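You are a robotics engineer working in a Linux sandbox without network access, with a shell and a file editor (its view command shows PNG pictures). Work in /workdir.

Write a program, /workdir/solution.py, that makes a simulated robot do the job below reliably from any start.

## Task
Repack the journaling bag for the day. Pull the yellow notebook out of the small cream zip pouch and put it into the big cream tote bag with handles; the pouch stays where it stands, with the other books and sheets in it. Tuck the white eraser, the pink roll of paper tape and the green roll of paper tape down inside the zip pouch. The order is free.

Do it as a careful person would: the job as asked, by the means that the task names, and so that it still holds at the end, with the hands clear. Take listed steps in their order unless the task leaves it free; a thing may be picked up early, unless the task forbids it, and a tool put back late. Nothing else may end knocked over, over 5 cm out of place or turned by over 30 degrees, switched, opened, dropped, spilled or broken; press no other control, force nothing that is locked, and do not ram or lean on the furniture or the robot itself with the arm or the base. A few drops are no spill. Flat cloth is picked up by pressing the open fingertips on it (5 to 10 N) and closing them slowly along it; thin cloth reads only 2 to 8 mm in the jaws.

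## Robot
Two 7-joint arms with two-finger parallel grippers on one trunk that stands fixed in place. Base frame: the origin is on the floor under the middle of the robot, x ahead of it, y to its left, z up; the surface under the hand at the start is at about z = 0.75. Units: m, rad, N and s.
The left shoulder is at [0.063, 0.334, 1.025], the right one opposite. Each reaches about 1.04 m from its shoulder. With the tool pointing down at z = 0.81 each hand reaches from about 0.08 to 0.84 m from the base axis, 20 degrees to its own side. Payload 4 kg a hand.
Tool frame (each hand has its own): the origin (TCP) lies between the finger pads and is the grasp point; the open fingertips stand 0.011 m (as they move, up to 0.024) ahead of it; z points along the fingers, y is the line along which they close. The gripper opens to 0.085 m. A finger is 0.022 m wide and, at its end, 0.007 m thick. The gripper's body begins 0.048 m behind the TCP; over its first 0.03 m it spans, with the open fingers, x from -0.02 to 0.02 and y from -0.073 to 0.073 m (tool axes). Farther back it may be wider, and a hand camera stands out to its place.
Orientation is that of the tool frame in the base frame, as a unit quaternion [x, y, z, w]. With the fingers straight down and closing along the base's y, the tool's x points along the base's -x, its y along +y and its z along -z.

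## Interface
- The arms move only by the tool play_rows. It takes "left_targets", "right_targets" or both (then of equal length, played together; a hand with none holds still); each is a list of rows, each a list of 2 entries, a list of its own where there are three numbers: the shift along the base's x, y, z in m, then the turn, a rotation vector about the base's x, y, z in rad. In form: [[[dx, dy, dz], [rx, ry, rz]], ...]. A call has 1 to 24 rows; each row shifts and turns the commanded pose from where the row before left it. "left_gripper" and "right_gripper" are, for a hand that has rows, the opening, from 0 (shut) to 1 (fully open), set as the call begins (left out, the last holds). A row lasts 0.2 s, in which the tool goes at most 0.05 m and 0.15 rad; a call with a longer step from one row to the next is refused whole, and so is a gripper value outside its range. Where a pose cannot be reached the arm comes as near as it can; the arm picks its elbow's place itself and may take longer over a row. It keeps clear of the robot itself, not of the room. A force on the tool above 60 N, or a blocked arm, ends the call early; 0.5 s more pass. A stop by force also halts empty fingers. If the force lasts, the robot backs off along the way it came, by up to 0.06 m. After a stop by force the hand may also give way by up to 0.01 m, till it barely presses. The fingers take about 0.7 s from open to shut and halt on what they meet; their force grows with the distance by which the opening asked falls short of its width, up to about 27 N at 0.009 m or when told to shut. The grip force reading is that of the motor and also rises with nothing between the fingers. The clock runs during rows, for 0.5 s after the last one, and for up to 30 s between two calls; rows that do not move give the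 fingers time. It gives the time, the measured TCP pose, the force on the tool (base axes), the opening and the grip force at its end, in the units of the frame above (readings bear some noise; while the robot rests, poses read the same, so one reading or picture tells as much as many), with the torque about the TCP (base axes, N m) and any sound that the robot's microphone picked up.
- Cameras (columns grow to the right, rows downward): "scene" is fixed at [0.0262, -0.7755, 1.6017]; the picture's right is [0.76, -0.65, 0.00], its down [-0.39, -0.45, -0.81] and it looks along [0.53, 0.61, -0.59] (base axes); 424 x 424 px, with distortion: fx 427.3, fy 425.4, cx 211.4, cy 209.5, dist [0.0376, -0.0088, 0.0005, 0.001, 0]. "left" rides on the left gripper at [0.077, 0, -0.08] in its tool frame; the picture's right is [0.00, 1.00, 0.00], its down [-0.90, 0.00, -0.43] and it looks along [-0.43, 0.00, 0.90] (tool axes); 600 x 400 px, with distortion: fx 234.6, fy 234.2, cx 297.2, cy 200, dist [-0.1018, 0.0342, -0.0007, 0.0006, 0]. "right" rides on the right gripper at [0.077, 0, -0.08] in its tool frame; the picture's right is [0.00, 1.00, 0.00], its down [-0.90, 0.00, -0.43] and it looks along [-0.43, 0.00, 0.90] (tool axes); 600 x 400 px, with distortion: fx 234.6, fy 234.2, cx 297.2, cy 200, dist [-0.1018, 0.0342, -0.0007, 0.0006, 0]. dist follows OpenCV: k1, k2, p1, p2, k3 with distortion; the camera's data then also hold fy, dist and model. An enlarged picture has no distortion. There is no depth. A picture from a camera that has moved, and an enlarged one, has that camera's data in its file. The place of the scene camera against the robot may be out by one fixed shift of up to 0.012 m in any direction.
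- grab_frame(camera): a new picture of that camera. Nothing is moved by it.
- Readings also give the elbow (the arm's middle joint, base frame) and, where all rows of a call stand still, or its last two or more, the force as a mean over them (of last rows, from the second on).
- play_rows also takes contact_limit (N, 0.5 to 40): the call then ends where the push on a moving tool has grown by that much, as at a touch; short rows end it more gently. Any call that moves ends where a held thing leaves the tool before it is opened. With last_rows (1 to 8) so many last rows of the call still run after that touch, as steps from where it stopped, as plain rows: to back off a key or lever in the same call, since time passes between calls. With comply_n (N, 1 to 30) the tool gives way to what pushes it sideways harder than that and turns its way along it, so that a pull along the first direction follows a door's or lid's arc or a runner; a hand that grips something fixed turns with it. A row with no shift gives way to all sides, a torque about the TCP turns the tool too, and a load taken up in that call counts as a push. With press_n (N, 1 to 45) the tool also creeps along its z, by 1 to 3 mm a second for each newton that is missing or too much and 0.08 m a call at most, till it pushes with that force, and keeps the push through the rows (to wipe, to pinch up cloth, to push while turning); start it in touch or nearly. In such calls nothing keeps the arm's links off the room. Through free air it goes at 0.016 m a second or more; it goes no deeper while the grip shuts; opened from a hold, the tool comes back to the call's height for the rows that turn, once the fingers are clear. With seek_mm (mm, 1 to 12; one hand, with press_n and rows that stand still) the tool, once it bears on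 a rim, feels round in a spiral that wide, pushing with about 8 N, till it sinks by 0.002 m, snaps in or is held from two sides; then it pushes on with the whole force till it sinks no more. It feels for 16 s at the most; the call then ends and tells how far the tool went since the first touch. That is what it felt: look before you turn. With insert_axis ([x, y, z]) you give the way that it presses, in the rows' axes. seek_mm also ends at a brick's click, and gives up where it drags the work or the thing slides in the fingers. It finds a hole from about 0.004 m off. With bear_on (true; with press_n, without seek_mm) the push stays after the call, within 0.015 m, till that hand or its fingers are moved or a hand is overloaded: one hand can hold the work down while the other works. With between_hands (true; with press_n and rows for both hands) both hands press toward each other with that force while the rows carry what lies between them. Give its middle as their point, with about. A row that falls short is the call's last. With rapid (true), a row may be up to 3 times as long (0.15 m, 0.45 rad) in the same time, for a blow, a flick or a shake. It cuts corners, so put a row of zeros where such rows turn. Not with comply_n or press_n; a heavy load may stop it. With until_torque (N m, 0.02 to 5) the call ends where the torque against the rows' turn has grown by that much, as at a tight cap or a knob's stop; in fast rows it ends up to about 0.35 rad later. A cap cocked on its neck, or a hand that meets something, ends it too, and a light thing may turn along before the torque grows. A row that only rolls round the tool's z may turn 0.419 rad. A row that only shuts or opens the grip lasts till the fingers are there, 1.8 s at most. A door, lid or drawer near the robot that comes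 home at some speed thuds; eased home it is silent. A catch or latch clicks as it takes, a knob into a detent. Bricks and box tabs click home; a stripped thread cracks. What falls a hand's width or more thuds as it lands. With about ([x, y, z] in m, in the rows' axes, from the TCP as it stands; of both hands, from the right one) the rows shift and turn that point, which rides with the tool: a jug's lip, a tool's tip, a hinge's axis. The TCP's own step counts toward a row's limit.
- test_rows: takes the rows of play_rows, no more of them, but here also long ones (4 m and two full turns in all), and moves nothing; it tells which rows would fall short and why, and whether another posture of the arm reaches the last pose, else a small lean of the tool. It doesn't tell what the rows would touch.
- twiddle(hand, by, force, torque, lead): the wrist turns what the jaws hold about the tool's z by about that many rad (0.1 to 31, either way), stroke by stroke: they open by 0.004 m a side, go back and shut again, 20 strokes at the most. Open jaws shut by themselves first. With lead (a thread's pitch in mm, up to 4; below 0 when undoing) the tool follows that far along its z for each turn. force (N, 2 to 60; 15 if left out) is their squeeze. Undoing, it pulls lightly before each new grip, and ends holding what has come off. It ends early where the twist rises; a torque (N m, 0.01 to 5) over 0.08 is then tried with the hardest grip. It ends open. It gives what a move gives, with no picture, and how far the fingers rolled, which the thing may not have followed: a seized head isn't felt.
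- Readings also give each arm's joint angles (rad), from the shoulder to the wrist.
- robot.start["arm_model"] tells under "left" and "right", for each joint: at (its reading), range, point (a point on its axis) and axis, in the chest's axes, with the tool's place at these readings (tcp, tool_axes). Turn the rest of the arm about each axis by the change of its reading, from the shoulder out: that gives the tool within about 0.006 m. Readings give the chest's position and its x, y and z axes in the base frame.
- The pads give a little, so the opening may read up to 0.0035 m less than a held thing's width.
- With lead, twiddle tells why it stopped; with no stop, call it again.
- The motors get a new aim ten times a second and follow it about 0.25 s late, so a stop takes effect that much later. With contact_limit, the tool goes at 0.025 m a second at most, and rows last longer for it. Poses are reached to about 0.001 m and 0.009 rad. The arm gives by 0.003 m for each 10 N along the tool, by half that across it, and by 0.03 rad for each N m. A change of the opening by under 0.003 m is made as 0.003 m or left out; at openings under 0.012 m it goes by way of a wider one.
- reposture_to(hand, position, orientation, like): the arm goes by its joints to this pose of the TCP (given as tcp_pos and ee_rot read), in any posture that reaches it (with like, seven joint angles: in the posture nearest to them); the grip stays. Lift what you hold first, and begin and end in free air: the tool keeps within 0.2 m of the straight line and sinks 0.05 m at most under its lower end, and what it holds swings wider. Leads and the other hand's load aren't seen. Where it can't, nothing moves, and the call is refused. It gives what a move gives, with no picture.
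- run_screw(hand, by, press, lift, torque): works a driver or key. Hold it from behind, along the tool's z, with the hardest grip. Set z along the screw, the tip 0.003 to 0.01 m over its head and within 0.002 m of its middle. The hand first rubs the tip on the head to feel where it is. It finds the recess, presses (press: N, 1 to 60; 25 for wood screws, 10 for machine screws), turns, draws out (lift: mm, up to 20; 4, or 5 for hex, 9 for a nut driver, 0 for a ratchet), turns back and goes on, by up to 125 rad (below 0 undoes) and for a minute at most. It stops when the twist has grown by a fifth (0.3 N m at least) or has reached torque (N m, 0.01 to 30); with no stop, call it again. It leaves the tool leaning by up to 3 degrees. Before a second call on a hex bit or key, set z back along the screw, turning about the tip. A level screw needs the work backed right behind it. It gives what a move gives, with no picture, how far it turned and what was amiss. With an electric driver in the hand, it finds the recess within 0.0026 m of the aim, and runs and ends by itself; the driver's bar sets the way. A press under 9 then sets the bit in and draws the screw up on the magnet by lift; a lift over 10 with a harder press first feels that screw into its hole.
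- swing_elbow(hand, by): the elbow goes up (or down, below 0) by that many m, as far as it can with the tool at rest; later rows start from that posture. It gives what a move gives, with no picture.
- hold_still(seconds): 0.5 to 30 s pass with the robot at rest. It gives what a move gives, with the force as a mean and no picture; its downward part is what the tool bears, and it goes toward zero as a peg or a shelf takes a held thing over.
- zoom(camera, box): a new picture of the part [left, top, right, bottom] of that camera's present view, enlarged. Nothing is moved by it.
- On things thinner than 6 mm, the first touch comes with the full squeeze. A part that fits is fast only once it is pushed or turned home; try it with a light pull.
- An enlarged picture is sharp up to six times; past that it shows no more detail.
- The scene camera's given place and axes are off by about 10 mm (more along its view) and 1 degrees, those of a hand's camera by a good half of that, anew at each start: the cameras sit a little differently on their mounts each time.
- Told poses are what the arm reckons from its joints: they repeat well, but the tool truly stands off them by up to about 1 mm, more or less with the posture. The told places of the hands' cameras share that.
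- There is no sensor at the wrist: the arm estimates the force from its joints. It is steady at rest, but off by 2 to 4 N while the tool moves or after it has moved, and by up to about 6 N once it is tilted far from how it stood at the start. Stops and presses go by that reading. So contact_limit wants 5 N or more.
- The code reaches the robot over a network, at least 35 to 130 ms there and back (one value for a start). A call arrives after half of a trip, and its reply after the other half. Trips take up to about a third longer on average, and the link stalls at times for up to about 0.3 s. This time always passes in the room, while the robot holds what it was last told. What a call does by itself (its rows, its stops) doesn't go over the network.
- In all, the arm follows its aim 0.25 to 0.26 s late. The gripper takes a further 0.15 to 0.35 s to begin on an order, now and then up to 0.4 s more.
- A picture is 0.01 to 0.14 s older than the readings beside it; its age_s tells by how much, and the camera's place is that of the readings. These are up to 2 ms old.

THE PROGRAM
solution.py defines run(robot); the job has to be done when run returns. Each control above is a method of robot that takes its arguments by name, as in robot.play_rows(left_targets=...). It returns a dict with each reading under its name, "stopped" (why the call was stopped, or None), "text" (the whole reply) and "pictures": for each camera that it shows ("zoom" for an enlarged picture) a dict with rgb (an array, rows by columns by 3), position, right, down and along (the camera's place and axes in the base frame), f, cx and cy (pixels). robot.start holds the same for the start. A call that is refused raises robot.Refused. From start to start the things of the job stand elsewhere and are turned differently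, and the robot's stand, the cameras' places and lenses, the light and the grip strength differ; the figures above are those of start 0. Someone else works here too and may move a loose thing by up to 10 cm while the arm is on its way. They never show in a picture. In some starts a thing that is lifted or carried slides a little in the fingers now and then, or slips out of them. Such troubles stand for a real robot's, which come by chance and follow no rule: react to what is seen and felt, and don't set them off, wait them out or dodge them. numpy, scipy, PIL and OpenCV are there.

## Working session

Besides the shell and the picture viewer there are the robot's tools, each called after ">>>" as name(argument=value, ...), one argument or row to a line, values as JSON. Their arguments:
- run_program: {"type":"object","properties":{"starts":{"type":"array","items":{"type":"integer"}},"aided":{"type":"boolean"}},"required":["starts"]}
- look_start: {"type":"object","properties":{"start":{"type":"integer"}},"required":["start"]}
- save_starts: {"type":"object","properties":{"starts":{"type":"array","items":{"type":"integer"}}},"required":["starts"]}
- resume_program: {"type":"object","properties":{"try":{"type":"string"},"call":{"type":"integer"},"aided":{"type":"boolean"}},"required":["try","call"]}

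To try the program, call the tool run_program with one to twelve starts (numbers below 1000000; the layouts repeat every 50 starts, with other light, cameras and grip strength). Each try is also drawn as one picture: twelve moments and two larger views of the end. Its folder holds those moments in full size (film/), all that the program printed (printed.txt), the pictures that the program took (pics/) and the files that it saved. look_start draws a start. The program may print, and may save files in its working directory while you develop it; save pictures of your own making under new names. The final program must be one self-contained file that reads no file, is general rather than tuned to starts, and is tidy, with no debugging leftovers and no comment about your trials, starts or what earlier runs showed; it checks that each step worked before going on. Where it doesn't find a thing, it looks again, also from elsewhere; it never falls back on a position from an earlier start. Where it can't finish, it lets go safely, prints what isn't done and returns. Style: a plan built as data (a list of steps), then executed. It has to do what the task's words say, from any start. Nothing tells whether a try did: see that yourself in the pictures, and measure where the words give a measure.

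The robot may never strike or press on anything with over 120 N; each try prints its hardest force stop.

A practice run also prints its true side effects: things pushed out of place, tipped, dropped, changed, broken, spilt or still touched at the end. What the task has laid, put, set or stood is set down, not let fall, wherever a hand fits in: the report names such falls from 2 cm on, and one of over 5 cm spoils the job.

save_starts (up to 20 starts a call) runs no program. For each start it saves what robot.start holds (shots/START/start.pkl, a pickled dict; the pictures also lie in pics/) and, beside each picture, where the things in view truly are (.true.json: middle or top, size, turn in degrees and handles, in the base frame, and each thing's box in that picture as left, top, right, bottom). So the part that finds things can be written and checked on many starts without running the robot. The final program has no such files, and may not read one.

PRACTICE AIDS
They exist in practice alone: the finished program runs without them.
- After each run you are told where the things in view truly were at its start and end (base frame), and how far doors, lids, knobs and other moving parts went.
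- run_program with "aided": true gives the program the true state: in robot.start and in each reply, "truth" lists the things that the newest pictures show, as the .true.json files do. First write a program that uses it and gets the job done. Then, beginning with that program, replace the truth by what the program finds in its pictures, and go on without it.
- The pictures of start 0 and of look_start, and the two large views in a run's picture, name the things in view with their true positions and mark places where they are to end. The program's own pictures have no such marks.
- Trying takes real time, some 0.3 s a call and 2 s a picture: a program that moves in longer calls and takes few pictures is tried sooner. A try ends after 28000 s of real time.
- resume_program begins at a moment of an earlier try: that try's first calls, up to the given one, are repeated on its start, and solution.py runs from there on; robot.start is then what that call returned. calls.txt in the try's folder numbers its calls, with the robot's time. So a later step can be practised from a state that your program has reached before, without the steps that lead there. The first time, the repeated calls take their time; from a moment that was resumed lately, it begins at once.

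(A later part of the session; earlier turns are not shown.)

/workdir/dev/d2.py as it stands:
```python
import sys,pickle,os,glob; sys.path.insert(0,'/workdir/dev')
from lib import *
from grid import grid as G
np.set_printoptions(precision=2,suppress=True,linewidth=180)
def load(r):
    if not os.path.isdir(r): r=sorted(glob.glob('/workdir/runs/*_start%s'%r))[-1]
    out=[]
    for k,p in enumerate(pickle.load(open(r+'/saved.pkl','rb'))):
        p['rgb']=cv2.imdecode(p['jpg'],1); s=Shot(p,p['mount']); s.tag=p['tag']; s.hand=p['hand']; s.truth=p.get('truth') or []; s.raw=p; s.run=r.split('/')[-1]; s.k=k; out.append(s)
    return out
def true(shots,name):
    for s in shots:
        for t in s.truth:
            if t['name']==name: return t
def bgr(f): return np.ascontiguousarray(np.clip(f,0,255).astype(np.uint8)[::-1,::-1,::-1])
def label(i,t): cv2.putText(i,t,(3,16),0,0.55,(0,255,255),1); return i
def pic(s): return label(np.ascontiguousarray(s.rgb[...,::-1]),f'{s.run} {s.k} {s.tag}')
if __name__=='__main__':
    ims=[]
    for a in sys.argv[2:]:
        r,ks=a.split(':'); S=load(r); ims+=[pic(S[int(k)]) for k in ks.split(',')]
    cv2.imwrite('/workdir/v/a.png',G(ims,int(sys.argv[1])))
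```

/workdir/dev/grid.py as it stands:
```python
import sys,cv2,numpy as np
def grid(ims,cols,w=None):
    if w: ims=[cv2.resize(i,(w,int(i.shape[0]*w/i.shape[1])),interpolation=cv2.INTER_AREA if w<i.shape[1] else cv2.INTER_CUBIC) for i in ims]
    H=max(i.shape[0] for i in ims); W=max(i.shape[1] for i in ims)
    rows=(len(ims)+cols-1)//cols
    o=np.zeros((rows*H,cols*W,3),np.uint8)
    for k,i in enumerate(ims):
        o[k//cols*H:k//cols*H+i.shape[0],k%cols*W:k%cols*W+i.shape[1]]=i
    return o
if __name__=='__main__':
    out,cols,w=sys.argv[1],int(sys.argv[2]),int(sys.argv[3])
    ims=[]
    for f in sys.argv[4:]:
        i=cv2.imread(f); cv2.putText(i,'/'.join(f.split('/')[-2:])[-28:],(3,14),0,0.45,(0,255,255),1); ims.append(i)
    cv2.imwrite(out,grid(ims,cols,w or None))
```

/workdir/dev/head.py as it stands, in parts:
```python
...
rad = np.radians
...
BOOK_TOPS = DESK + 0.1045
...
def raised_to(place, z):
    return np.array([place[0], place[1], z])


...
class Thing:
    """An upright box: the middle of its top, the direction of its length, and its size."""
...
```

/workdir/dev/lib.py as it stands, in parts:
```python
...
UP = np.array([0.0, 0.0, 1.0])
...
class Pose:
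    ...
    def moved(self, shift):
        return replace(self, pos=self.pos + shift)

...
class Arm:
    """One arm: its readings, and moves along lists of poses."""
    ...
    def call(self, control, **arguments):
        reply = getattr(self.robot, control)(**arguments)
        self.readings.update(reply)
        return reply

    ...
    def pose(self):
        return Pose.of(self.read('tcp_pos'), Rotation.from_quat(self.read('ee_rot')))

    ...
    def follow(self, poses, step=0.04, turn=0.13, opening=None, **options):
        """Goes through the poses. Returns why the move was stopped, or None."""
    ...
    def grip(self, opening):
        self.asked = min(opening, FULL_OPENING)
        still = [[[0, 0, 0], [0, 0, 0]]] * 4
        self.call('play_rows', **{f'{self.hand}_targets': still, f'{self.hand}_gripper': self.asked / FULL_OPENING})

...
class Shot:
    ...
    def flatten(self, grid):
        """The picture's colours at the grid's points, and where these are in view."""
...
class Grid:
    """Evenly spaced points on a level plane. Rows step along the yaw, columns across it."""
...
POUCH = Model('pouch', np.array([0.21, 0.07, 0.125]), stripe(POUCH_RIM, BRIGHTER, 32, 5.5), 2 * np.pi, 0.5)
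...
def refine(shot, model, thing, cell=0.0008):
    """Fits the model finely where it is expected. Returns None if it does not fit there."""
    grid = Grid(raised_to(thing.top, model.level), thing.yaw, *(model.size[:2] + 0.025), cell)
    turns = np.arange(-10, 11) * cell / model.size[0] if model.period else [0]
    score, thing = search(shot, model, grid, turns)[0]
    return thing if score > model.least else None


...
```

>>> run_program(
  starts=[202,212,246,201],
  aided=true,
)

```text
start 202: the program ran to its end; ended at 334 s after 160 calls; force stops 0; side effects: none; picture: runs/029_start202/film.png
truly, at the start (base frame, m): yellow notebook middle [0.677, -0.256, 0.808], turned 82.0 degrees; canvas tote bag middle [0.968, -0.076, 0.834]; eraser middle [0.233, -0.092, 0.756], turned -147.0 degrees; canvas zip pouch middle [0.671, -0.255, 0.808]; washi tape roll middle [0.791, 0.116, 0.757], turned 16.0 degrees; washi tape roll middle [0.467, 0.17, 0.757], turned 146.0 degrees
truly, at the end (base frame, m): yellow notebook middle [0.923, -0.078, 0.808], turned 178.0 degrees; canvas tote bag middle [0.967, -0.076, 0.835]; canvas zip pouch middle [0.671, -0.255, 0.808]; washi tape roll middle [0.637, -0.249, 0.772], turned -7.0 degrees
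truly, parts that move: yellow notebook cover turns from 0 (shut) to 180 (open) degrees: 0 at the start, -0.1 to 0 on the way, -0 at the end; zip pull turns from 0 (shut) to 25 (open) degrees: -5.7 at the start, -5.7 to 25 on the way, 25 at the end; white memo book cover turns from 0 (shut) to 180 (open) degrees: -0 at the start, -0 to -0 on the way, -0 at the end; grey notebook cover turns from 0 (shut) to 180 (open) degrees: -0 at the start, -0 to -0 on the way, -0 at the end; key ring turns from 0 (shut) to 120 (open) degrees: -2.6 at the start, -27.6 to -1.2 on the way, -22.1 at the end; lobster clasp turns from 0 (shut) to 110 (open) degrees: -1.8 at the start, -14.8 to -1.8 on the way, -11.3 at the end; flowered planner strap turns from 0 (shut) to 90 (open) degrees: -0 at the start, -0 to -0 on the way, -0 at the end; flowered planner cover turns from 0 (shut) to 180 (open) degrees: 0 at the start, 0 to 0 on the way, 0 at the end

start 212: the program ran to its end; ended at 578 s after 322 calls; force stops 0; side effects: none; picture: runs/029_start212/film.png
truly, at the start (base frame, m): yellow notebook middle [0.677, -0.456, 0.808], turned 82.0 degrees; canvas tote bag middle [0.968, -0.276, 0.834]; eraser middle [0.327, -0.234, 0.756], turned 28.0 degrees; canvas zip pouch middle [0.671, -0.455, 0.808]; washi tape roll middle [0.495, -0.077, 0.757], turned -86.0 degrees; washi tape roll middle [0.602, -0.31, 0.757], turned -107.0 degrees
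truly, at the end (base frame, m): yellow notebook middle [0.92, -0.277, 0.808], turned -179.0 degrees; canvas tote bag middle [0.967, -0.276, 0.835]; eraser middle [0.525, -0.106, 0.761], turned -154.0 degrees; canvas zip pouch middle [0.671, -0.456, 0.808]; washi tape roll middle [0.634, -0.459, 0.861], turned -132.0 degrees; washi tape roll middle [0.686, -0.454, 0.771], turned 173.0 degrees
truly, parts that move: yellow notebook cover turns from 0 (shut) to 180 (open) degrees: 0 at the start, 0 to 0 on the way, -0 at the end; zip pull turns from 0 (shut) to 25 (open) degrees: -5.7 at the start, -5.7 to 25 on the way, 25 at the end; lobster clasp turns from 0 (shut) to 110 (open) degrees: -1.8 at the start, -16.9 to -1.8 on the way, -8 at the end; white memo book cover turns from 0 (shut) to 180 (open) degrees: -0 at the start, -0 to -0 on the way, -0 at the end; black sticker album cover turns from 0 (shut) to 180 (open) degrees: -0 at the start, -0 to -0 on the way, 0 at the end; grey notebook cover turns from 0 (shut) to 180 (open) degrees: -0 at the start, -0 to 1 on the way, 0 at the end; flowered planner strap turns from 0 (shut) to 90 (open) degrees: -0 at the start, -0 to -0 on the way, -0 at the end; black journal cover turns from 0 (shut) to 180 (open) degrees: 1 at the start, 1 to 10.2 on the way, 3.3 at the end
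tuck the green roll into the pouch: the pouch is not where it was
tuck the green roll into the pouch: the green roll is not in sight
tuck the green roll into the pouch: the green roll is not in sight
tuck the green roll into the pouch: the green roll is not in sight
NOT DONE: tuck the green roll into the pouch
tuck the eraser into the pouch: the pouch is not where it was
tuck the eraser into the pouch: the pouch is not where it was
tuck the eraser into the pouch: the right arm was stopped: stopped in row 6 (right hand): the held thing left the tool; the commanded pose is now the measured one
tuck the eraser into the pouch: the right arm was stopped: stopped in row 14 (right hand): the held thing left the tool; the commanded pose is now the measured one
NOT DONE: tuck the eraser into the pouch

start 246: the program ran to its end; ended at 813 s after 433 calls; force stops 0; side effects: none; picture: runs/029_start246/film.png
truly, at the start (base frame, m): yellow notebook middle [0.677, -0.056, 0.808], turned 82.0 degrees; canvas tote bag middle [0.968, 0.124, 0.834]; eraser middle [0.644, 0.039, 0.756], turned 165.0 degrees; canvas zip pouch middle [0.671, -0.055, 0.808]; washi tape roll middle [0.528, -0.081, 0.757], turned -37.0 degrees; washi tape roll middle [0.72, 0.018, 0.757], turned 84.0 degrees
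truly, at the end (base frame, m): yellow notebook middle [0.92, 0.137, 0.808], turned 180.0 degrees; canvas tote bag middle [0.967, 0.124, 0.834]; eraser middle [0.676, -0.058, 0.762], turned -11.0 degrees; canvas zip pouch middle [0.674, -0.057, 0.808]; washi tape roll middle [0.619, -0.05, 0.771], turned -7.0 degrees; washi tape roll middle [0.493, 0.162, 0.757], turned -29.0 degrees
truly, parts that move: flowered planner strap turns from 0 (shut) to 90 (open) degrees: -0 at the start, -0 to -0 on the way, -0 at the end; pink sticker book cover turns from 0 (shut) to 180 (open) degrees: -0 at the start, -0 to -0 on the way, -0 at the end; zip pull turns from 0 (shut) to 25 (open) degrees: -5.7 at the start, -5.7 to 25 on the way, 25 at the end; key ring turns from 0 (shut) to 120 (open) degrees: -2.6 at the start, -22.1 to -2.6 on the way, -17.6 at the end; lobster clasp turns from 0 (shut) to 110 (open) degrees: -1.8 at the start, -13.8 to -1.8 on the way, -12.1 at the end; grey notebook cover turns from 0 (shut) to 180 (open) degrees: -0 at the start, -0 to 0.1 on the way, 0 at the end; yellow notebook cover turns from 0 (shut) to 180 (open) degrees: 0 at the start, 0 to 0 on the way, -0 at the end; flowered planner cover turns from 0 (shut) to 180 (open) degrees: 0 at the start, 0 to 0 on the way, 0 at the end
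pull the yellow notebook out of the pouch: the left arm fell short
tuck the pink roll into the pouch: the pouch is not where it was
tuck the pink roll into the pouch: the pouch is not where it was
tuck the pink roll into the pouch: it does not go in between the books
tuck the green roll into the pouch: it does not go in between the books
tuck the green roll into the pouch: it does not go in between the books
tuck the green roll into the pouch: it does not go in between the books
tuck the green roll into the pouch: the pouch is not where it was
NOT DONE: tuck the green roll into the pouch

start 201: the program ran to its end; ended at 321 s after 150 calls; force stops 0; side effects: none; picture: runs/029_start201/film.png
truly, at the start (base frame, m): yellow notebook middle [0.727, -0.006, 0.808], turned 82.0 degrees; canvas tote bag middle [1.018, 0.174, 0.834]; eraser middle [0.506, -0.125, 0.756], turned -146.0 degrees; canvas zip pouch middle [0.721, -0.005, 0.808]; washi tape roll middle [0.61, 0.179, 0.757], turned -88.0 degrees; washi tape roll middle [0.555, 0.297, 0.757], turned -151.0 degrees
truly, at the end (base frame, m): yellow notebook middle [0.968, 0.187, 0.808], turned 180.0 degrees; canvas tote bag middle [1.017, 0.174, 0.834]; eraser middle [0.739, -0.007, 0.778], turned -7.0 degrees; canvas zip pouch middle [0.721, -0.005, 0.808]; washi tape roll middle [0.662, 0.003, 0.771], turned 173.0 degrees; washi tape roll middle [0.786, -0.012, 0.772], turned -7.0 degrees
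truly, parts that move: zip pull turns from 0 (shut) to 25 (open) degrees: -5.7 at the start, -5.7 to 25 on the way, 25 at the end; white memo book cover turns from 0 (shut) to 180 (open) degrees: -0 at the start, -0 to -0 on the way, -0 at the end; black sticker album cover turns from 0 (shut) to 180 (open) degrees: -0 at the start, -0 to -0 on the way, -0 at the end; yellow notebook cover turns from 0 (shut) to 180 (open) degrees: 0 at the start, -0.1 to 0 on the way, -0 at the end; pink sticker book cover turns from 0 (shut) to 180 (open) degrees: -0 at the start, -0 to -0 on the way, -0 at the end; key ring turns from 0 (shut) to 120 (open) degrees: -2.6 at the start, -30.2 to -1.2 on the way, -18.8 at the end; lobster clasp turns from 0 (shut) to 110 (open) degrees: -1.8 at the start, -18.3 to -1.8 on the way, -10.1 at the end; flowered planner strap turns from 0 (shut) to 90 (open) degrees: -0 at the start, -0 to -0 on the way, -0 at the end
```

```bash
cd /workdir/runs; grep -v "survey_shots\|unwind" 029_start212/log.txt | cut -c1-170 | head -120
```

```text
   0.0 survey
  53.5 pinch_notebook yellow notebook
  53.5   grasp right head -7 pitch 0 side 0 width 13 cost 0.02
  53.5 park
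  91.8   look 6 look_into_tote right w 85.2 
  91.8   locate tote at [ 972.2 -271.6] moved [ 1.7 -0.8] err [4.2 4.4]
  96.5   look 7 look_into_pouch right w 85.2 
  96.5   locate pouch at [ 671.3 -455.7] moved [-1.6  0.7] err [ 0.3 -0.7]
  96.5   grasp right head -8 pitch 0 side 0 width 13 cost 0.02
 100.4   look 8 pinch_notebook right w 22.0 
 100.4   book: second look - first [-0.6 -0.4] yaw -8.0 -8.2 first - true [-1.4  1.8]
 104.7   lower 0.4 [1.2, -0.4, 3.6]
 106.6   hold w 13.6 dz 0.6
 106.6 lift_notebook yellow notebook
 109.5 regrip_notebook yellow notebook
 112.8   lower 0.7 [1.2, -2.0, 1.9]
 115.9   lower -0.9 [1.1, -1.9, 1.7]
 117.7   hold w 13.6 dz -18.8
 119.9   look 9 regrip_notebook right w 13.6 inhand [0. 0. 0.] tilt 90 yaw 137.0
 119.9 stow_notebook yellow notebook
 127.1   look 10 stow_notebook right w 13.6 inhand [-0.2  0.4 -0.2] tilt 119 yaw -178.0
 134.3   stowed at 8.6 [1.2, -0.8, 1.8]
 141.9 confirm_notebook yellow notebook
 147.3   look 11 look_into_tote right w 85.2 
 147.3   locate tote at [ 972.2 -271.6] moved [0. 0.] err [5.2 4.4]
 147.3 take pink roll
 147.3 approach pink roll
 147.3   grasp right head 120 pitch 50 side 1 width 42 cost 0.01
 154.2   look 12 approach right w 66.4 
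 154.2   locate pink roll at [494.9 -77.7] moved [0. 0.] err [-0.1 -0.7]
 154.2   grasp right head 120 pitch 50 side 1 width 42 cost 0.01
 156.9   lower 1.5 [1.0, -2.7, 2.1]
 158.8   hold w 42.0 dz 1.5
 159.9   look 13 take right w 42.0 inhand [0. 0. 0.] tilt 0 yaw -87.0
 159.9 tuck pink roll
 167.3   look 14 tuck right w 41.6 inhand [-0.8  0.3  0.6] tilt 50 yaw -135.0
 167.3   locate pouch at [ 672.1 -455.8] moved [ 0.8 -0.1] err [ 1.1 -0.8]
 167.3   slot centre 2.0 width 14.4 shift -32
 176.3   inserted depth 4.6 pitch -32 w 41.6
 180.2   inserted depth 1.6 pitch -15 w 41.6
 187.0   inserted depth 5.5 pitch -34 w 41.6
 190.1 press_down pink roll
 195.8   lower -0.7 [1.2, -0.7, 2.0]
 195.8   pressed -0.7
 199.3 confirm_tucked pink roll
 204.7   look 15 look_into_pouch right w 84.8 
 204.7   locate pouch at [ 670.4 -455.9] moved [-1.7 -0.1] err [-0.6 -0.9]
 204.7   locate pink roll None true [0.638, -0.459, 0.863]
 204.7 take green roll
 204.7 approach green roll
 204.7   grasp right head 285 pitch 50 side -1 width 42 cost 0.16
 211.1   look 16 approach right w 66.0 
 211.1   locate green roll at [ 601.2 -310.1] moved [0.8 0.8] err [-0.8 -0.1]
 211.1   grasp right head 285 pitch 50 side -1 width 42 cost 0.16
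 214.0   lower -0.3 [1.3, -0.1, 2.8]
 215.9   hold w 41.2 dz 0.2
 216.9   look 17 take right w 41.2 inhand [0. 0. 0.] tilt 0 yaw -108.0
 216.9 tuck green roll
 222.2   look 18 tuck right w 41.2 inhand [-1.1 -0.7 -0.1] tilt 56 yaw -147.0
 222.2   locate pouch at [ 669.7 -455. ] moved [-0.7  0.9] err [-1.3  0. ]
 222.2   slot centre 1.6 width 15.2 shift 18
 229.4   inserted depth 4.3 pitch -36 w 41.2
 237.0   inserted depth 2.7 pitch -40 w 41.2
 244.3   inserted depth 4.7 pitch -34 w 41.2
 249.7   inserted depth 5.6 pitch -31 w 41.2
 252.8 press_down green roll
 258.3   lower 0.1 [1.4, -1.2, 2.1]
 258.3   pressed 0.1
 261.8 confirm_tucked green roll
 266.8   look 19 look_into_pouch right w 84.8 
 266.8   locate pouch None true [0.671, -0.456, 0.808]
 270.6   look 20 look_into_pouch right w 84.8 
 270.6   locate pouch None true [0.671, -0.456, 0.808]
 273.6   look 21 look_into_pouch right w 84.8 
 273.6   locate pouch None true [0.671, -0.456, 0.808]
 276.5   look 22 look_into_pouch right w 84.8 
 276.5   locate pouch at [ 673.3 -453.8] moved [3.6 1.1] err [2.3 2.2]
 276.5   TROUBLE in look_into_pouch Trouble('the pouch is not where it was') w 84.8 [ 635.5 -448.1 1109.7] [-0.2  0.3  0.1  1.3 -0.   1.   0. ]
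 276.5 recover
 279.2 park
 283.4 take green roll
 283.4 approach green roll
 283.4 search_desk green roll
 283.4 park
 318.1   TROUBLE in search_desk Trouble('the green roll is not in sight') w 84.8 [ 349.9 -479.6 1200.2] [-0.4 -0.2  0.1  1.5 -0.   1.5  0.1]
 318.1 recover
 322.5 park
 326.1 take green roll
 326.1 approach green roll
 326.1 search_desk green roll
 326.1 park
 360.6   TROUBLE in search_desk Trouble('the green roll is not in sight') w 84.8 [ 350.  -479.3 1200. ] [-0.4 -0.2  0.1  1.5 -0.   1.5  0.1]
 360.6 recover
 364.9 park
 368.4 take green roll
 368.4 approach green roll
 368.4 search_desk green roll
 368.4 park
 403.1   TROUBLE in search_desk Trouble('the green roll is not in sight') w 84.8 [ 350.1 -480.3 1199.5] [-0.4 -0.1  0.1  1.5 -0.   1.5  0.1]
 403.1 recover
 407.3 park
 410.8 take eraser
 410.8 approach eraser
 410.8   grasp right head 118 pitch 50 side 1 width 62 cost 0.38
 417.3   look 41 approach right w 84.8 
 417.3   locate eraser at [ 326.8 -235.7] moved [1.6 0.7] err [-0.2 -1.7]
 417.3   grasp right head 118 pitch 50 side 1 width 62 cost 0.38
 420.2   lower 0.1 [1.5, -3.1, 0.1]
 422.2   hold w 62.0 dz 0.1
 423.2   look 42 take right w 62.0 inhand [0. 0. 0.] tilt 0 yaw 28.0
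 423.2 tuck eraser
 430.6   look 43 tuck right w 62.0 inhand [-1.6 -0.3  0.4] tilt 54 yaw -10.0
 430.6   locate pouch None true [0.671, -0.456, 0.808]
 434.3   look 44 tuck right w 62.0 inhand [-0.5  0.2  0.6] tilt 54 yaw -10.0
 434.3   locate pouch None true [0.671, -0.456, 0.808]
 437.1   look 45 tuck right w 62.0 inhand [-0.5  0.2  0.6] tilt 54 yaw -10.0
 437.1   locate pouch None true [0.671, -0.456, 0.808]
 439.8   look 46 tuck right w 62.0 inhand [-0.7  0.4  0.3] tilt 54 yaw -10.0
 439.8   locate pouch None true [0.671, -0.456, 0.808]
 439.8   TROUBLE in tuck Trouble('the pouch is not where it was') w 62.0 [ 671.1 -466.3 1064. ] [-0.2  0.9  0.1  0.4 -0.1  1.8  1.6]
```

```bash
cd /workdir/runs; grep -v "survey_shots\|unwind" 029_start246/log.txt | cut -c1-170 | head -110
```

```text
   0.0 survey
  53.8 pinch_notebook yellow notebook
  53.8   grasp left head -7 pitch 15 side 0 width 13 cost 0.64
  90.4   look 6 look_into_tote left w 85.1 
  90.4   locate tote at [972.9 130.5] moved [2.5 0. ] err [4.9 6.5]
  95.3   look 7 look_into_pouch left w 85.1 
  95.3   locate pouch at [671.2 -54.6] moved [-1.7 -0.1] err [0.2 0.4]
  95.3   grasp left head -8 pitch 15 side 0 width 13 cost 0.64
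  99.4   look 8 pinch_notebook left w 21.6 
  99.4   book: second look - first [ 0.4 -0.6] yaw -8.0 -7.6 first - true [-1.6  2.8]
 104.3   lower -0.0 [-0.2, 0.3, 3.3]
 106.3   hold w 13.7 dz 3.5
 106.3 lift_notebook yellow notebook
 107.4   TROUBLE in lift_notebook Trouble('the left arm fell short') w 13.2 [666.7 -52.6 881.2] [ 0.5  1.  -0.2  0.9  0.3  1.1 -0.6]
 107.4 recover
 107.4 let_go
 112.9 park
 120.6 pinch_notebook yellow notebook
 120.6   grasp left head -7 pitch 15 side 0 width 13 cost 0.64
 127.3   look 9 look_into_tote left w 85.1 
 127.3   locate tote at [972.9 130.5] moved [0. 0.] err [4.9 6.5]
 132.3   look 10 look_into_pouch left w 85.1 
 132.3   locate pouch at [673.5 -55. ] moved [ 2.4 -0.4] err [-0.5  1. ]
 132.3   grasp left head -9 pitch 15 side 0 width 13 cost 0.64
 136.0   look 11 pinch_notebook left w 21.6 
 136.0   book: second look - first [ 0.4 -0.6] yaw -9.2 -9.2 first - true [0.2 2.5]
 139.8   lower 0.3 [1.1, -0.8, 0.2]
 141.8   hold w 13.7 dz 0.8
 141.8 lift_notebook yellow notebook
 144.7 regrip_notebook yellow notebook
 148.0   lower 0.3 [0.5, 0.1, -0.7]
 151.1   lower -0.4 [1.2, 0.7, -1.3]
 152.8   hold w 13.7 dz -19.2
 155.1   look 12 regrip_notebook left w 13.7 inhand [0. 0. 0.] tilt 91 yaw 130.0
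 155.1 stow_notebook yellow notebook
 162.8   look 13 stow_notebook left w 13.2 inhand [-1.1 -0.6  5.4] tilt 61 yaw 177.0
 169.9   stowed at 8.5 [1.6, -0.1, -0.8]
 178.9 confirm_notebook yellow notebook
 184.3   look 14 look_into_tote left w 85.1 
 184.3   locate tote at [972.9 130.5] moved [0. 0.] err [5.9 6.5]
 184.3 take pink roll
 184.3 approach pink roll
 184.3   grasp left head 30 pitch 50 side 1 width 42 cost 0.47
 190.5   look 15 approach left w 66.4 
 190.5   locate pink roll at [527.8 -81.6] moved [-1.2  1.2] err [-0.2 -0.6]
 190.5   grasp left head 30 pitch 50 side 1 width 42 cost 0.47
 193.3   lower -0.1 [2.7, 1.1, -1.7]
 195.1   hold w 42.0 dz -0.1
 196.2   look 16 take left w 42.0 inhand [0. 0. 0.] tilt 0 yaw -37.0
 196.2 tuck pink roll
 202.3   look 17 tuck left w 42.0 inhand [-0.3  0.1  0.3] tilt 55 yaw 3.0
 202.3   locate pouch None true [0.674, -0.056, 0.808]
 206.3   look 18 tuck left w 42.0 inhand [ 0.1 -0.1 -0. ] tilt 55 yaw 5.0
 206.3   locate pouch None true [0.674, -0.056, 0.808]
 209.4   look 19 tuck left w 42.0 inhand [0.  0.1 0. ] tilt 55 yaw 5.0
 209.4   locate pouch None true [0.674, -0.056, 0.808]
 212.4   look 20 tuck left w 42.0 inhand [-0.4  0.2  0.6] tilt 55 yaw 5.0
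 212.4   locate pouch None true [0.674, -0.056, 0.808]
 212.4   TROUBLE in tuck Trouble('the pouch is not where it was') w 42.0 [ 641.9  -47.5 1062.8] [ 0.6  0.9  0.1  0.4 -0.1  1.7 -2. ]
 212.4 recover
 212.4 set_down
 222.2   lower 0.8 [0.9, -0.9, -0.3]
 226.8 park
 235.2 take pink roll
 235.2 approach pink roll
 235.2   grasp left head 30 pitch 50 side 1 width 42 cost 0.16
 244.5   look 21 approach left w 66.4 
 244.5   locate pink roll at [ 457.6 -190.4] moved [0.8 0. ] err [-0.4  0.6]
 244.5   grasp left head 30 pitch 50 side 1 width 42 cost 0.16
 247.3   lower 0.3 [3.2, 1.2, -2.8]
 249.3   hold w 41.7 dz 0.2
 250.4   look 22 take left w 41.7 inhand [0. 0. 0.] tilt 0 yaw -120.0
 250.4 tuck pink roll
 256.8   look 23 tuck left w 41.7 inhand [-0.3 -0.7  0.4] tilt 59 yaw -58.0
 256.8   locate pouch None true [0.674, -0.056, 0.808]
 260.7   look 24 tuck left w 41.7 inhand [-0.6  0.   1.1] tilt 59 yaw -57.0
 260.7   locate pouch None true [0.674, -0.056, 0.808]
 263.9   look 25 tuck left w 41.7 inhand [-0.6  0.   1.1] tilt 59 yaw -57.0
 263.9   locate pouch None true [0.674, -0.056, 0.808]
 266.8   look 26 tuck left w 41.7 inhand [-0.9 -0.   0.3] tilt 59 yaw -57.0
 266.8   locate pouch None true [0.674, -0.056, 0.808]
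 266.8   TROUBLE in tuck Trouble('the pouch is not where it was') w 41.7 [ 641.2  -47.  1061.8] [ 0.5  0.9 -0.5  0.4  0.4  1.7 -2.1]
 266.8 recover
 266.8 set_down
 277.0   lower 1.4 [0.0, 1.2, 0.4]
 281.6 park
 290.2 take pink roll
 290.2 approach pink roll
 290.2   grasp left head 30 pitch 50 side 1 width 42 cost 0.16
 299.5   look 27 approach left w 66.4 
 299.5   locate pink roll at [ 458.1 -190.9] moved [ 0.  -0.8] err [0.1 0.1]
 299.5   grasp left head 30 pitch 50 side 1 width 42 cost 0.16
 302.3   lower 0.2 [1.0, 0.5, -2.1]
 304.3   hold w 41.7 dz 0.1
 305.3   look 28 take left w 41.7 inhand [0. 0. 0.] tilt 0 yaw 159.0
 305.3 tuck pink roll
 311.9   look 29 tuck left w 41.7 inhand [-0.2 -1.1 -0.2] tilt 56 yaw -167.0
 311.9   locate pouch at [674.6 -56. ] moved [ 1. -1.] err [ 0.6 -0. ]
 311.9   slot centre -0.0 width 10.4 shift -32
 320.3   inserted depth 3.3 pitch -26 w 41.7
 327.0   inserted depth 3.9 pitch -28 w 41.7
 333.6   inserted depth 4.8 pitch -25 w 41.7
 339.0   inserted depth 0.1 pitch -15 w 41.7
 344.2   inserted depth 3.6 pitch -29 w 41.7
 345.4   TROUBLE in tuck Trouble('it does not go in between the books') w 41.7 [643.4 -52.  901.9] [ 0.1  1.1 -0.7  0.9  0.1  1.1 -1.9]
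 345.4 recover
 345.4 set_down
 354.1   STOPPED stopped in row 10 (left hand): the held thing left the tool; the commanded pose  [ 450.5 -181.1  826.8]
 354.1   TEXT heard: thud
 354.1   TROUBLE in set_down Trouble('the left arm was stopped: stopped in row 10 (left hand): the held thing left the tool; the commanded pose is now the measured one') 
```

```bash
cd /workdir/dev; python d2.py 3 212:14,15,18,19,20,43 246:10,17,18,29
```

```text
(no output)
```

View /workdir/v/a.png

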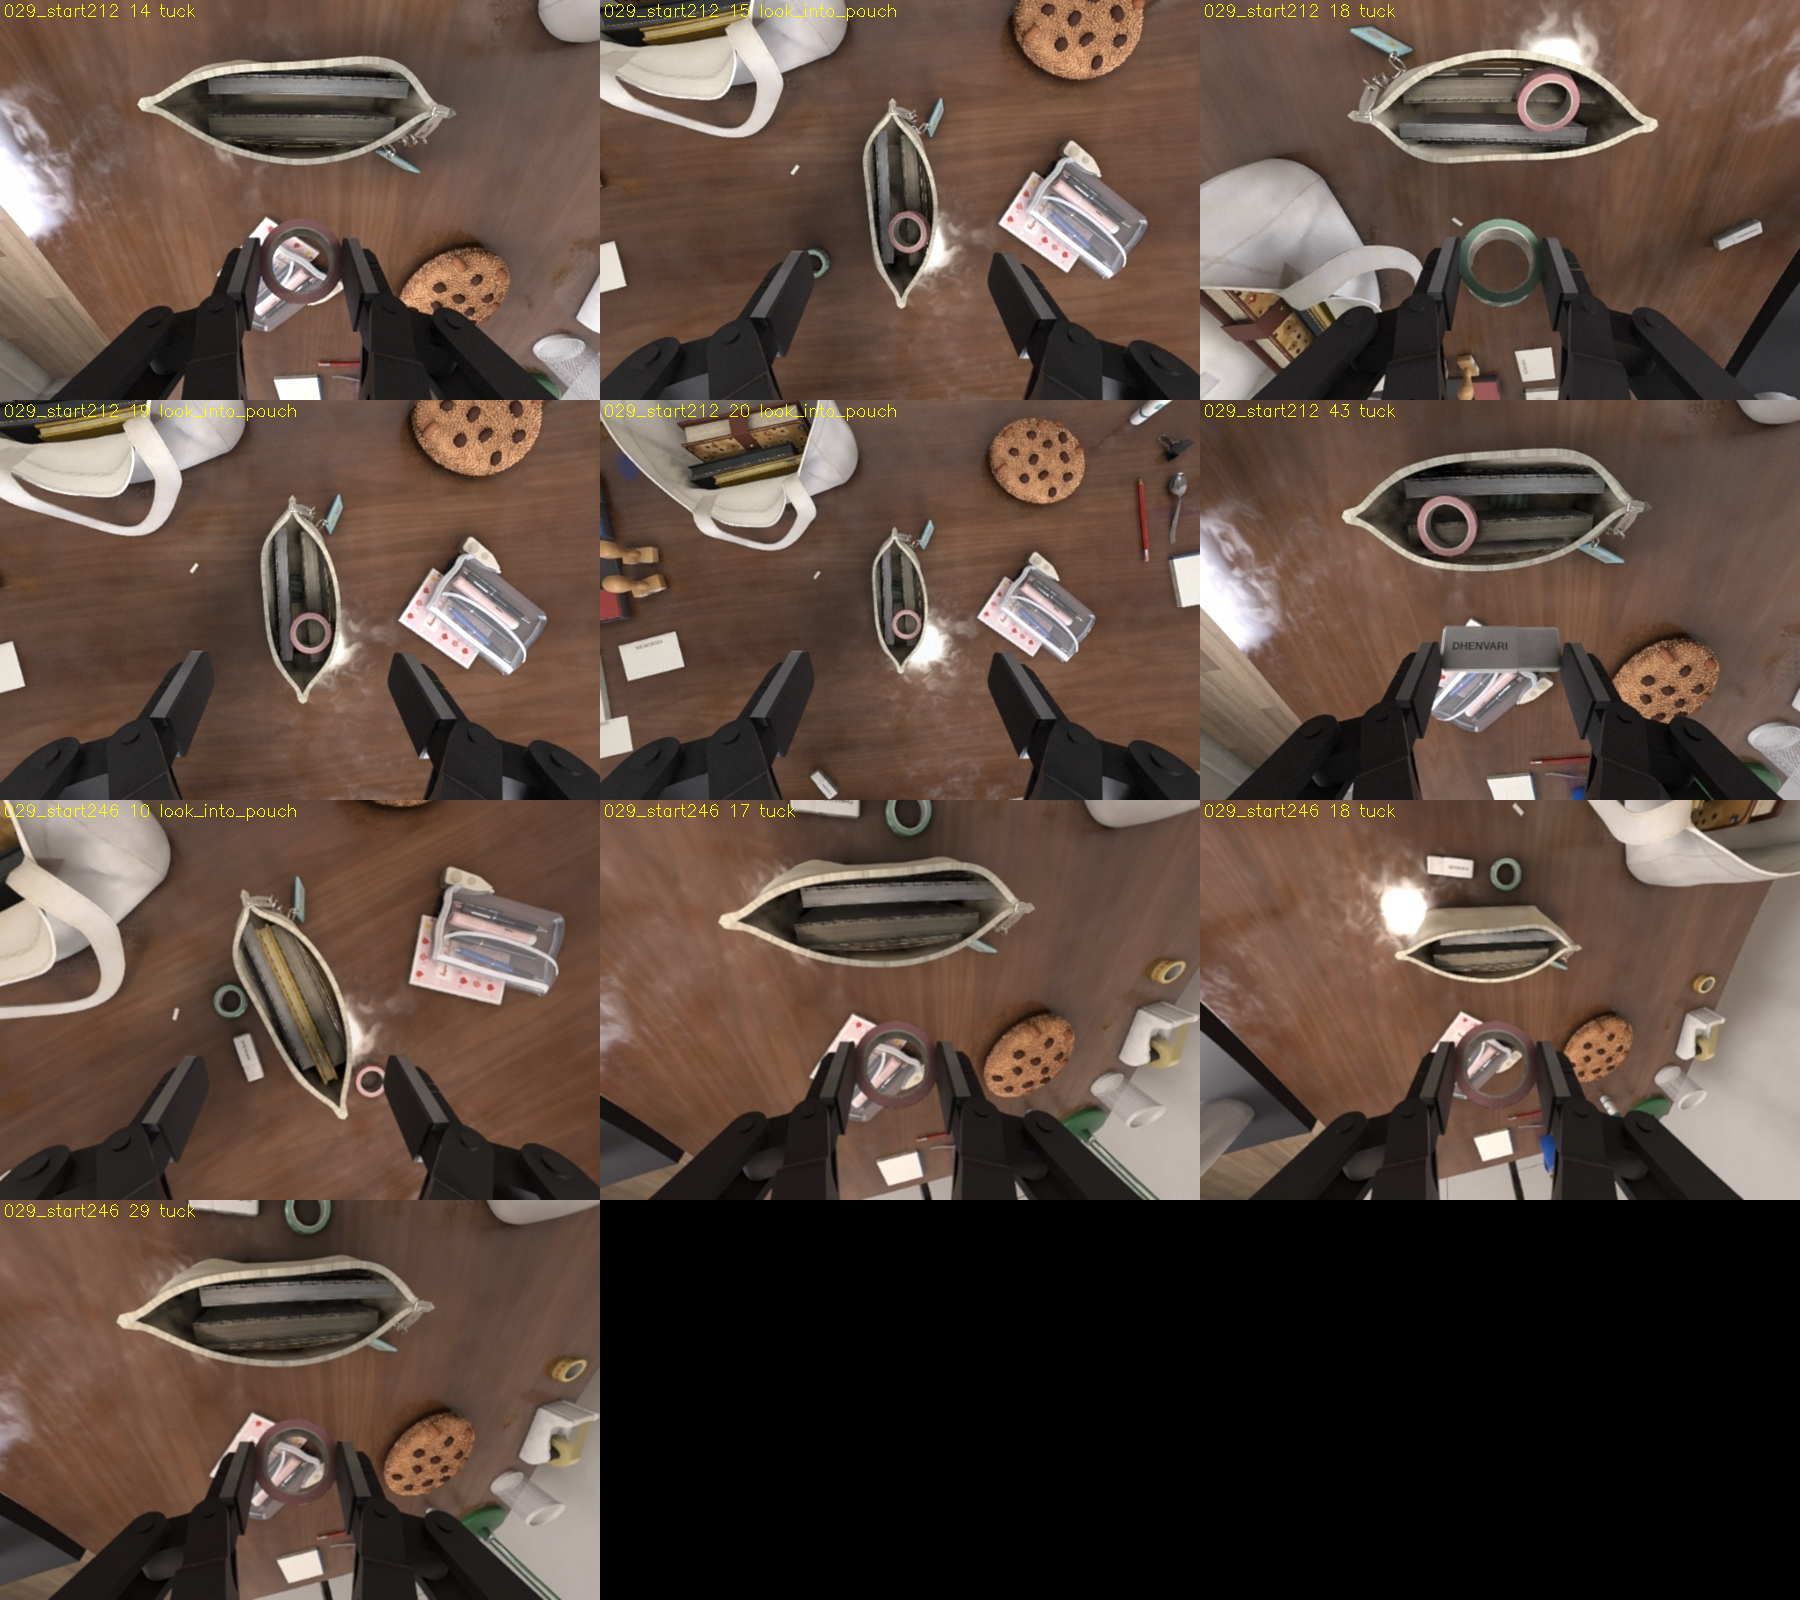

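```bash
cd /workdir/runs; for s in 202 201; do grep "slot\|inserted\|pressed\|TROUBLE\|STOPPED\|thud\|hold w\|pouch None\|book:" 029_start$s/log.txt | cut -c1-120; echo; done; tail -n +111 029_start246/log.txt | grep "slot\|inserted\|pressed\|TROUBLE\|STOPPED\|thud\|hold w\|tuck [gpe]" | tail -n +9 | cut -c1-120;  tail -n +150 029_start212/log.txt | grep "slot\|inserted\|pressed\|TROUBLE\|STOPPED\|thud\|hold w\|tuck [gpe]\|locate eraser" | cut -c1-130
```

```text
 101.6   book: second look - first [-1.5  0.2] yaw -8.2 -7.8 first - true [0.2 1.7]
 107.3   hold w 13.7 dz 0.8
 118.9   hold w 13.2 dz -18.7
 165.7   hold w 42.0 dz 0.6
 199.1   hold w 42.0 dz 0.2
 205.9   slot centre 1.8 width 14.8 shift -32
 215.7   inserted depth 9.9 pitch -40 w 42.0
 224.0   pressed -0.0
 244.9   hold w 42.0 dz 0.3
 253.6   slot centre 1.4 width 14.8 shift 18
 263.2   inserted depth 11.0 pitch -40 w 42.0
 271.9   pressed -0.5
 293.0   hold w 61.9 dz 0.5
 300.8   slot centre 1.8 width 15.6 shift -7
 310.1   inserted depth 8.6 pitch -40 w 61.9
 319.2   pressed -0.5

 102.3   book: second look - first [-1.6 -0.3] yaw -8.0 -7.6 first - true [1.5 1.2]
 109.8   hold w 13.7 dz 0.3
 121.5   hold w 13.3 dz -19.1
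 165.8   hold w 41.6 dz 0.6
 173.5   slot centre 1.8 width 14.0 shift -32
 182.4   inserted depth 4.7 pitch -26 w 41.6
 188.7   inserted depth 9.5 pitch -40 w 41.6
 197.8   pressed -0.6
 220.5   hold w 41.6 dz -0.2
 228.2   slot centre 1.4 width 14.0 shift -30
 236.7   inserted depth 0.9 pitch -33 w 41.6
 245.2   inserted depth 9.8 pitch -40 w 41.6
 254.2   pressed -0.5
 275.4   hold w 22.0 dz 0.9
 283.1   slot centre 1.8 width 14.8 shift -31
 295.5   inserted depth 33.5 pitch -40 w 22.0
 304.2   pressed -0.6

 354.1   TROUBLE in set_down Trouble('the left arm was stopped: stopped in row 10 (left hand): the held thing left the t
 379.0   hold w 41.7 dz 0.0
 380.1 tuck pink roll
 386.6   slot centre -0.6 width 12.4 shift -32
 396.3   inserted depth 9.1 pitch -40 w 41.7
 405.0   pressed -1.4
 425.6   hold w 41.2 dz 0.2
 426.7 tuck green roll
 435.8   slot centre -0.4 width 12.0 shift 6
 443.4   inserted depth 2.1 pitch -26 w 41.2
 448.9   inserted depth 1.6 pitch -15 w 41.2
 455.3   inserted depth 3.9 pitch -20 w 41.2
 460.2   inserted depth 0.1 pitch -15 w 41.2
 465.6   inserted depth -0.1 pitch -15 w 41.2
 466.8   TROUBLE in tuck Trouble('it does not go in between the books') w 41.2 [678.  -58.7 906.6] [ 0.4  1.2 -0.5  0.3 
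 504.5   hold w 41.7 dz 0.1
 505.6 tuck green roll
 511.9   slot centre -0.4 width 11.2 shift 6
 520.2   inserted depth 4.8 pitch -24 w 41.7
 525.0   inserted depth 4.3 pitch -25 w 41.7
 531.6   inserted depth 2.1 pitch -33 w 41.7
 537.3   inserted depth 0.6 pitch -15 w 41.7
 543.2   inserted depth 0.9 pitch -15 w 41.7
 544.4   TROUBLE in tuck Trouble('it does not go in between the books') w 41.7 [676.2 -65.6 905.5] [ 0.4  1.2 -0.5  0.3 
 582.8   hold w 42.0 dz -0.3
 583.9 tuck green roll
 590.0   slot centre -0.0 width 10.4 shift 6
 598.1   inserted depth 4.2 pitch -19 w 42.0
 604.5   inserted depth 2.6 pitch -27 w 42.0
 611.3   inserted depth 3.4 pitch -27 w 42.0
 615.7   inserted depth 1.4 pitch -18 w 42.0
 620.4   inserted depth 4.5 pitch -26 w 42.0
 621.5   TROUBLE in tuck Trouble('it does not go in between the books') w 42.0 [678.1 -59.4 900.6] [ 0.2  1.2 -0.6  0.6 
 630.5   STOPPED stopped in row 9 (left hand): the held thing left the tool; the commanded pose i [ 451.  -179.   873.4]
 630.5   TEXT heard: thud, thud
 630.5   TROUBLE in set_down Trouble('the left arm was stopped: stopped in row 9 (left hand): the held thing left the to
 706.1   hold w 41.2 dz -0.3
 707.2 tuck green roll
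 722.8   TROUBLE in tuck Trouble('the pouch is not where it was') w 41.2 [ 659.6  -52.4 1064.9] [ 0.4  0.9 -0.4  0.3  0.
 767.7   hold w 61.9 dz 0.3
 768.7 tuck eraser
 779.0   slot centre -0.2 width 10.8 shift -7
 787.7   inserted depth 8.4 pitch -38 w 61.9
 797.0   pressed -0.4
 423.2 tuck eraser
 439.8   TROUBLE in tuck Trouble('the pouch is not where it was') w 62.0 [ 671.1 -466.3 1064. ] [-0.2  0.9  0.1  0.4 -0.1  1.8  1.
 471.4   locate eraser at [552.6  71.6] moved [-1.1  0.1] err [-2.4 -0.4]
 476.3   hold w 22.0 dz 0.4
 477.4 tuck eraser
 494.4   TROUBLE in tuck Trouble('the pouch is not where it was') w 22.0 [ 675.5 -442.5 1064.8] [-0.3  0.9 -0.7  0.5  0.6  1.9 -1.
 524.7   locate eraser at [563.8  78. ] moved [ 1.4 -0.5] err [-1.2 -2. ]
 529.4   hold w 22.0 dz -0.1
 530.4 tuck eraser
 532.4   STOPPED stopped in row 6 (right hand): the held thing left the tool; the commanded pose  [541.7  60.1 945.1]
 532.4   TROUBLE in tuck Trouble('the right arm was stopped: stopped in row 6 (right hand): the held thing left the tool; the comm
 549.2   locate eraser None true [0.493, 0.034, 0.756]
 553.5   locate eraser at [492.6  33.3] moved [-71.2 -44.8] err [-0.4 -0.7]
 558.0   locate eraser at [493.4  32.5] moved [ 0.8 -0.8] err [ 0.4 -1.5]
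 562.8   hold w 22.0 dz -0.1
 563.9 tuck eraser
 567.2   STOPPED stopped in row 14 (right hand): the held thing left the tool; the commanded pose [ 544.5 -147.8 1010.5]
 567.2   TEXT heard: thud
 567.2   TROUBLE in tuck Trouble('the right arm was stopped: stopped in row 14 (right hand): the held thing left the tool; the com
```

```bash
cd /workdir/dev; awk '$2>300 && $2<322' ../runs/029_start246/calls.txt | cut -c1-100; python - <<'E'
from d2 import *
S=load('246'); s=S[29]; print(s.raw['held'], s.mount, s.raw['pos'])
for t in s.truth:
    if any(k in t['name'] for k in ('memo','grey','album','zip pouch','sheet','kraft')): print(t['name'],t['centre'],t.get('handles'),t.get('pivot'),t.get('axis'),t.get('tilt'),t.get('size'))
p=Thing(np.array([0.6746,-0.056,POUCH.level]),rad(-8),POUCH.size)
p=refine(s,replace(POUCH,least=0.2),p); print(p.top,np.degrees(p.yaw))
ims=[]
for r,k in (('246',17),('246',29),('212',14),('212',18),('202',None),('201',None)):
    S=load(r); s=S[k] if k else [s for s in S if s.tag=='tuck'][0]
    t=[t for t in s.truth if t['name']=='canvas zip pouch'][0]
    f,_=s.flatten(Grid(raised_to(t['centre'],BOOK_TOPS),rad(-7.6),0.22,0.09,0.0003)); ims.append(label(bgr(255*(f/255)**0.6),f'{r} {k}'))
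cv2.imwrite('/workdir/v/a.png',G(ims,6))
E
```

```text
141 300.9 s play_rows
142 302.3 s play_rows
143 304.3 s play_rows
144 305.3 s hold_still
145 305.4 s grab_frame
146 310.8 s play_rows
147 311.9 s hold_still
148 311.9 s grab_frame
149 314.3 s play_rows
150 315.7 s play_rows
151 316.6 s play_rows
152 317.4 s play_rows
153 320.3 s play_rows
154 321.5 s play_rows
{'name': 'pink roll', 'pose': (array([ 0.45, -0.2 ,  0.77]), np.float64(0.5285580599320251), np.float64(0.8779476522829057), np.float64(-0.006868944582617664)), 'lead': array([ 0.  , -0.  ,  0.04]), 'width': np.float64(0.042)} [ 0.   -0.    0.01  0.   -0.    0.01] [0.6498, -0.1065, 0.9686]
canvas zip pouch [0.674, -0.056, 0.808] None None None None None
kraft card [0.668, -0.081, 0.807] None None None None None
sticker sheet [0.665, -0.079, 0.807] None None None None None
sticker sheet [0.665, -0.078, 0.805] None None None None None
grey notebook [0.672, -0.07, 0.802] None None None 91 [0.103, 0.144, 0.015]
grey notebook cover [0.674, -0.062, 0.803] [[0.674, -0.061, 0.852]] [0.674, -0.063, 0.752] [-0.99, 0.14, 0.0] None None
white memo book [0.687, -0.045, 0.803] None None None 89 [0.104, 0.146, 0.011]
[ 0.67 -0.06  0.88] -8.436539272480626
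```

View /workdir/v/a.png

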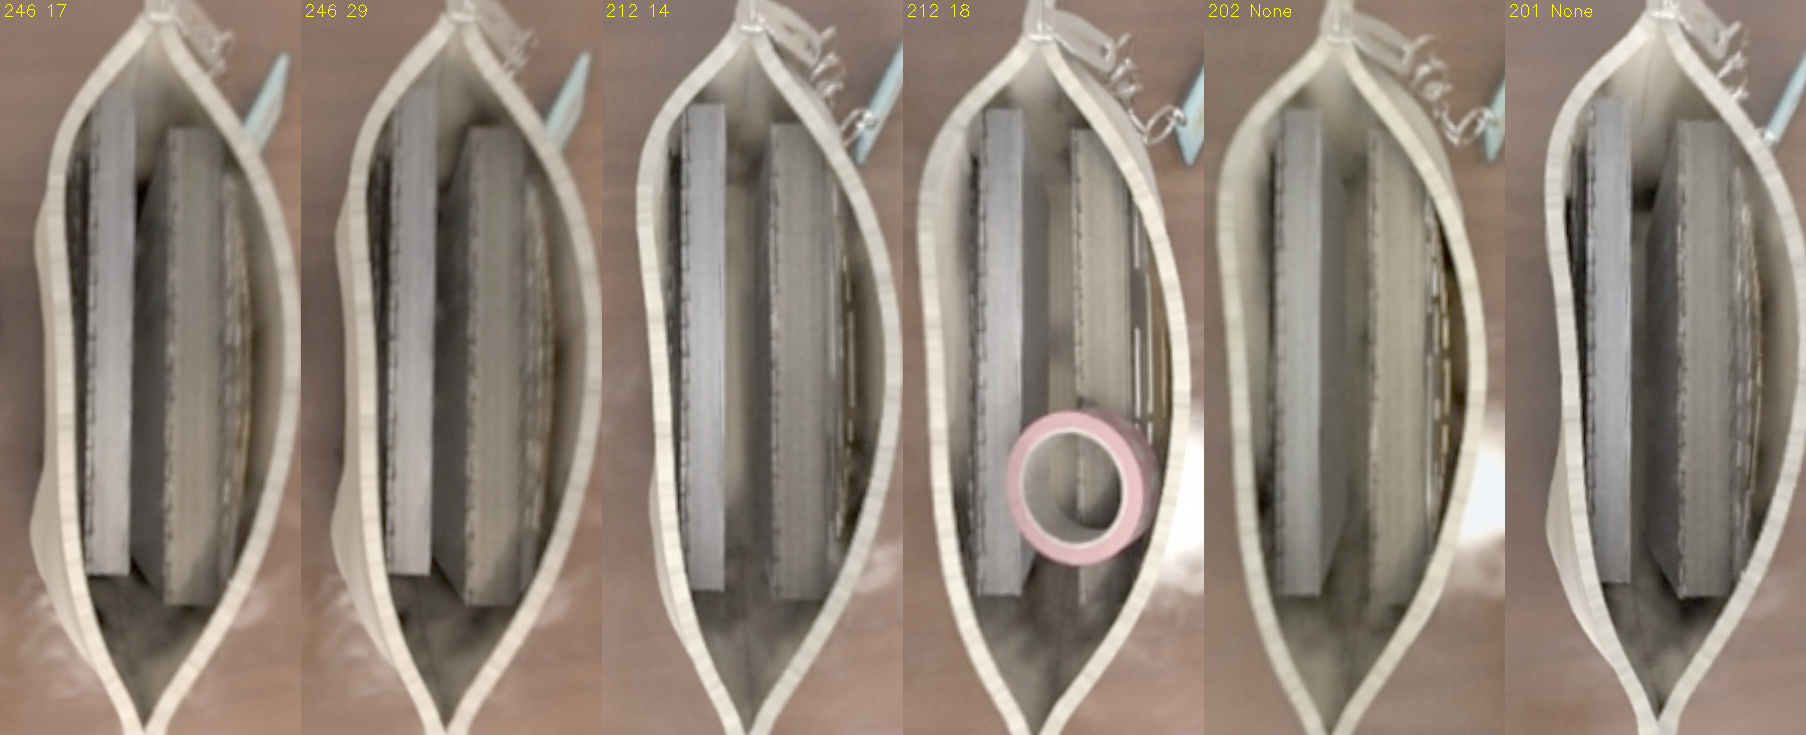

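```bash
cd /workdir/dev; awk '$2>95 && $2<113' ../runs/029_start246/calls.txt | cut -c1-100; cat > x5.py <<'E'
def run(robot):
    R = dict(robot.start); arm = Arm(robot, 'left', R)
    p0 = arm.pose
    def say(tag, r=None):
        T = {t['name']: t for t in robot.grab_frame(camera='left')['truth']}
        print(tag, 'z %.1f y %.1f w %.1f' % (arm.pose.pos[2] * 1e3, arm.pose.pos[1] * 1e3, arm.opening * 1e3), R['left_wrist_force'], R['left_grasp_force'], [(T[n]['centre'], T[n].get('tilt')) if n in T else None for n in ('yellow notebook', 'white memo book', 'canvas zip pouch')], str(r)[:40])
    say('start')
    r = arm.follow([p0.moved(-UP * 0.016)], step=0.002, contact_limit=5); say('down', r)
    arm.call('hold_still', seconds=1); say('wait')
    arm.grip(0.0097); say('pinch')
    arm.call('hold_still', seconds=1); say('wait')
    r = arm.follow([arm.pose.moved(UP * 0.008)], step=0.004); say('up8', r)
    arm.call('hold_still', seconds=1); say('wait')
E
cat lib.py x5.py > ../solution.py
```

```text
25 95.3 s hold_still
26 95.3 s grab_frame
27 98.3 s play_rows
28 99.4 s hold_still
29 99.4 s grab_frame
30 100.7 s play_rows
31 101.4 s play_rows
32 102.2 s play_rows
33 104.3 s play_rows
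34 106.3 s play_rows
35 107.4 s play_rows
36 108.3 s play_rows
37 111.4 s play_rows
38 112.9 s play_rows
```

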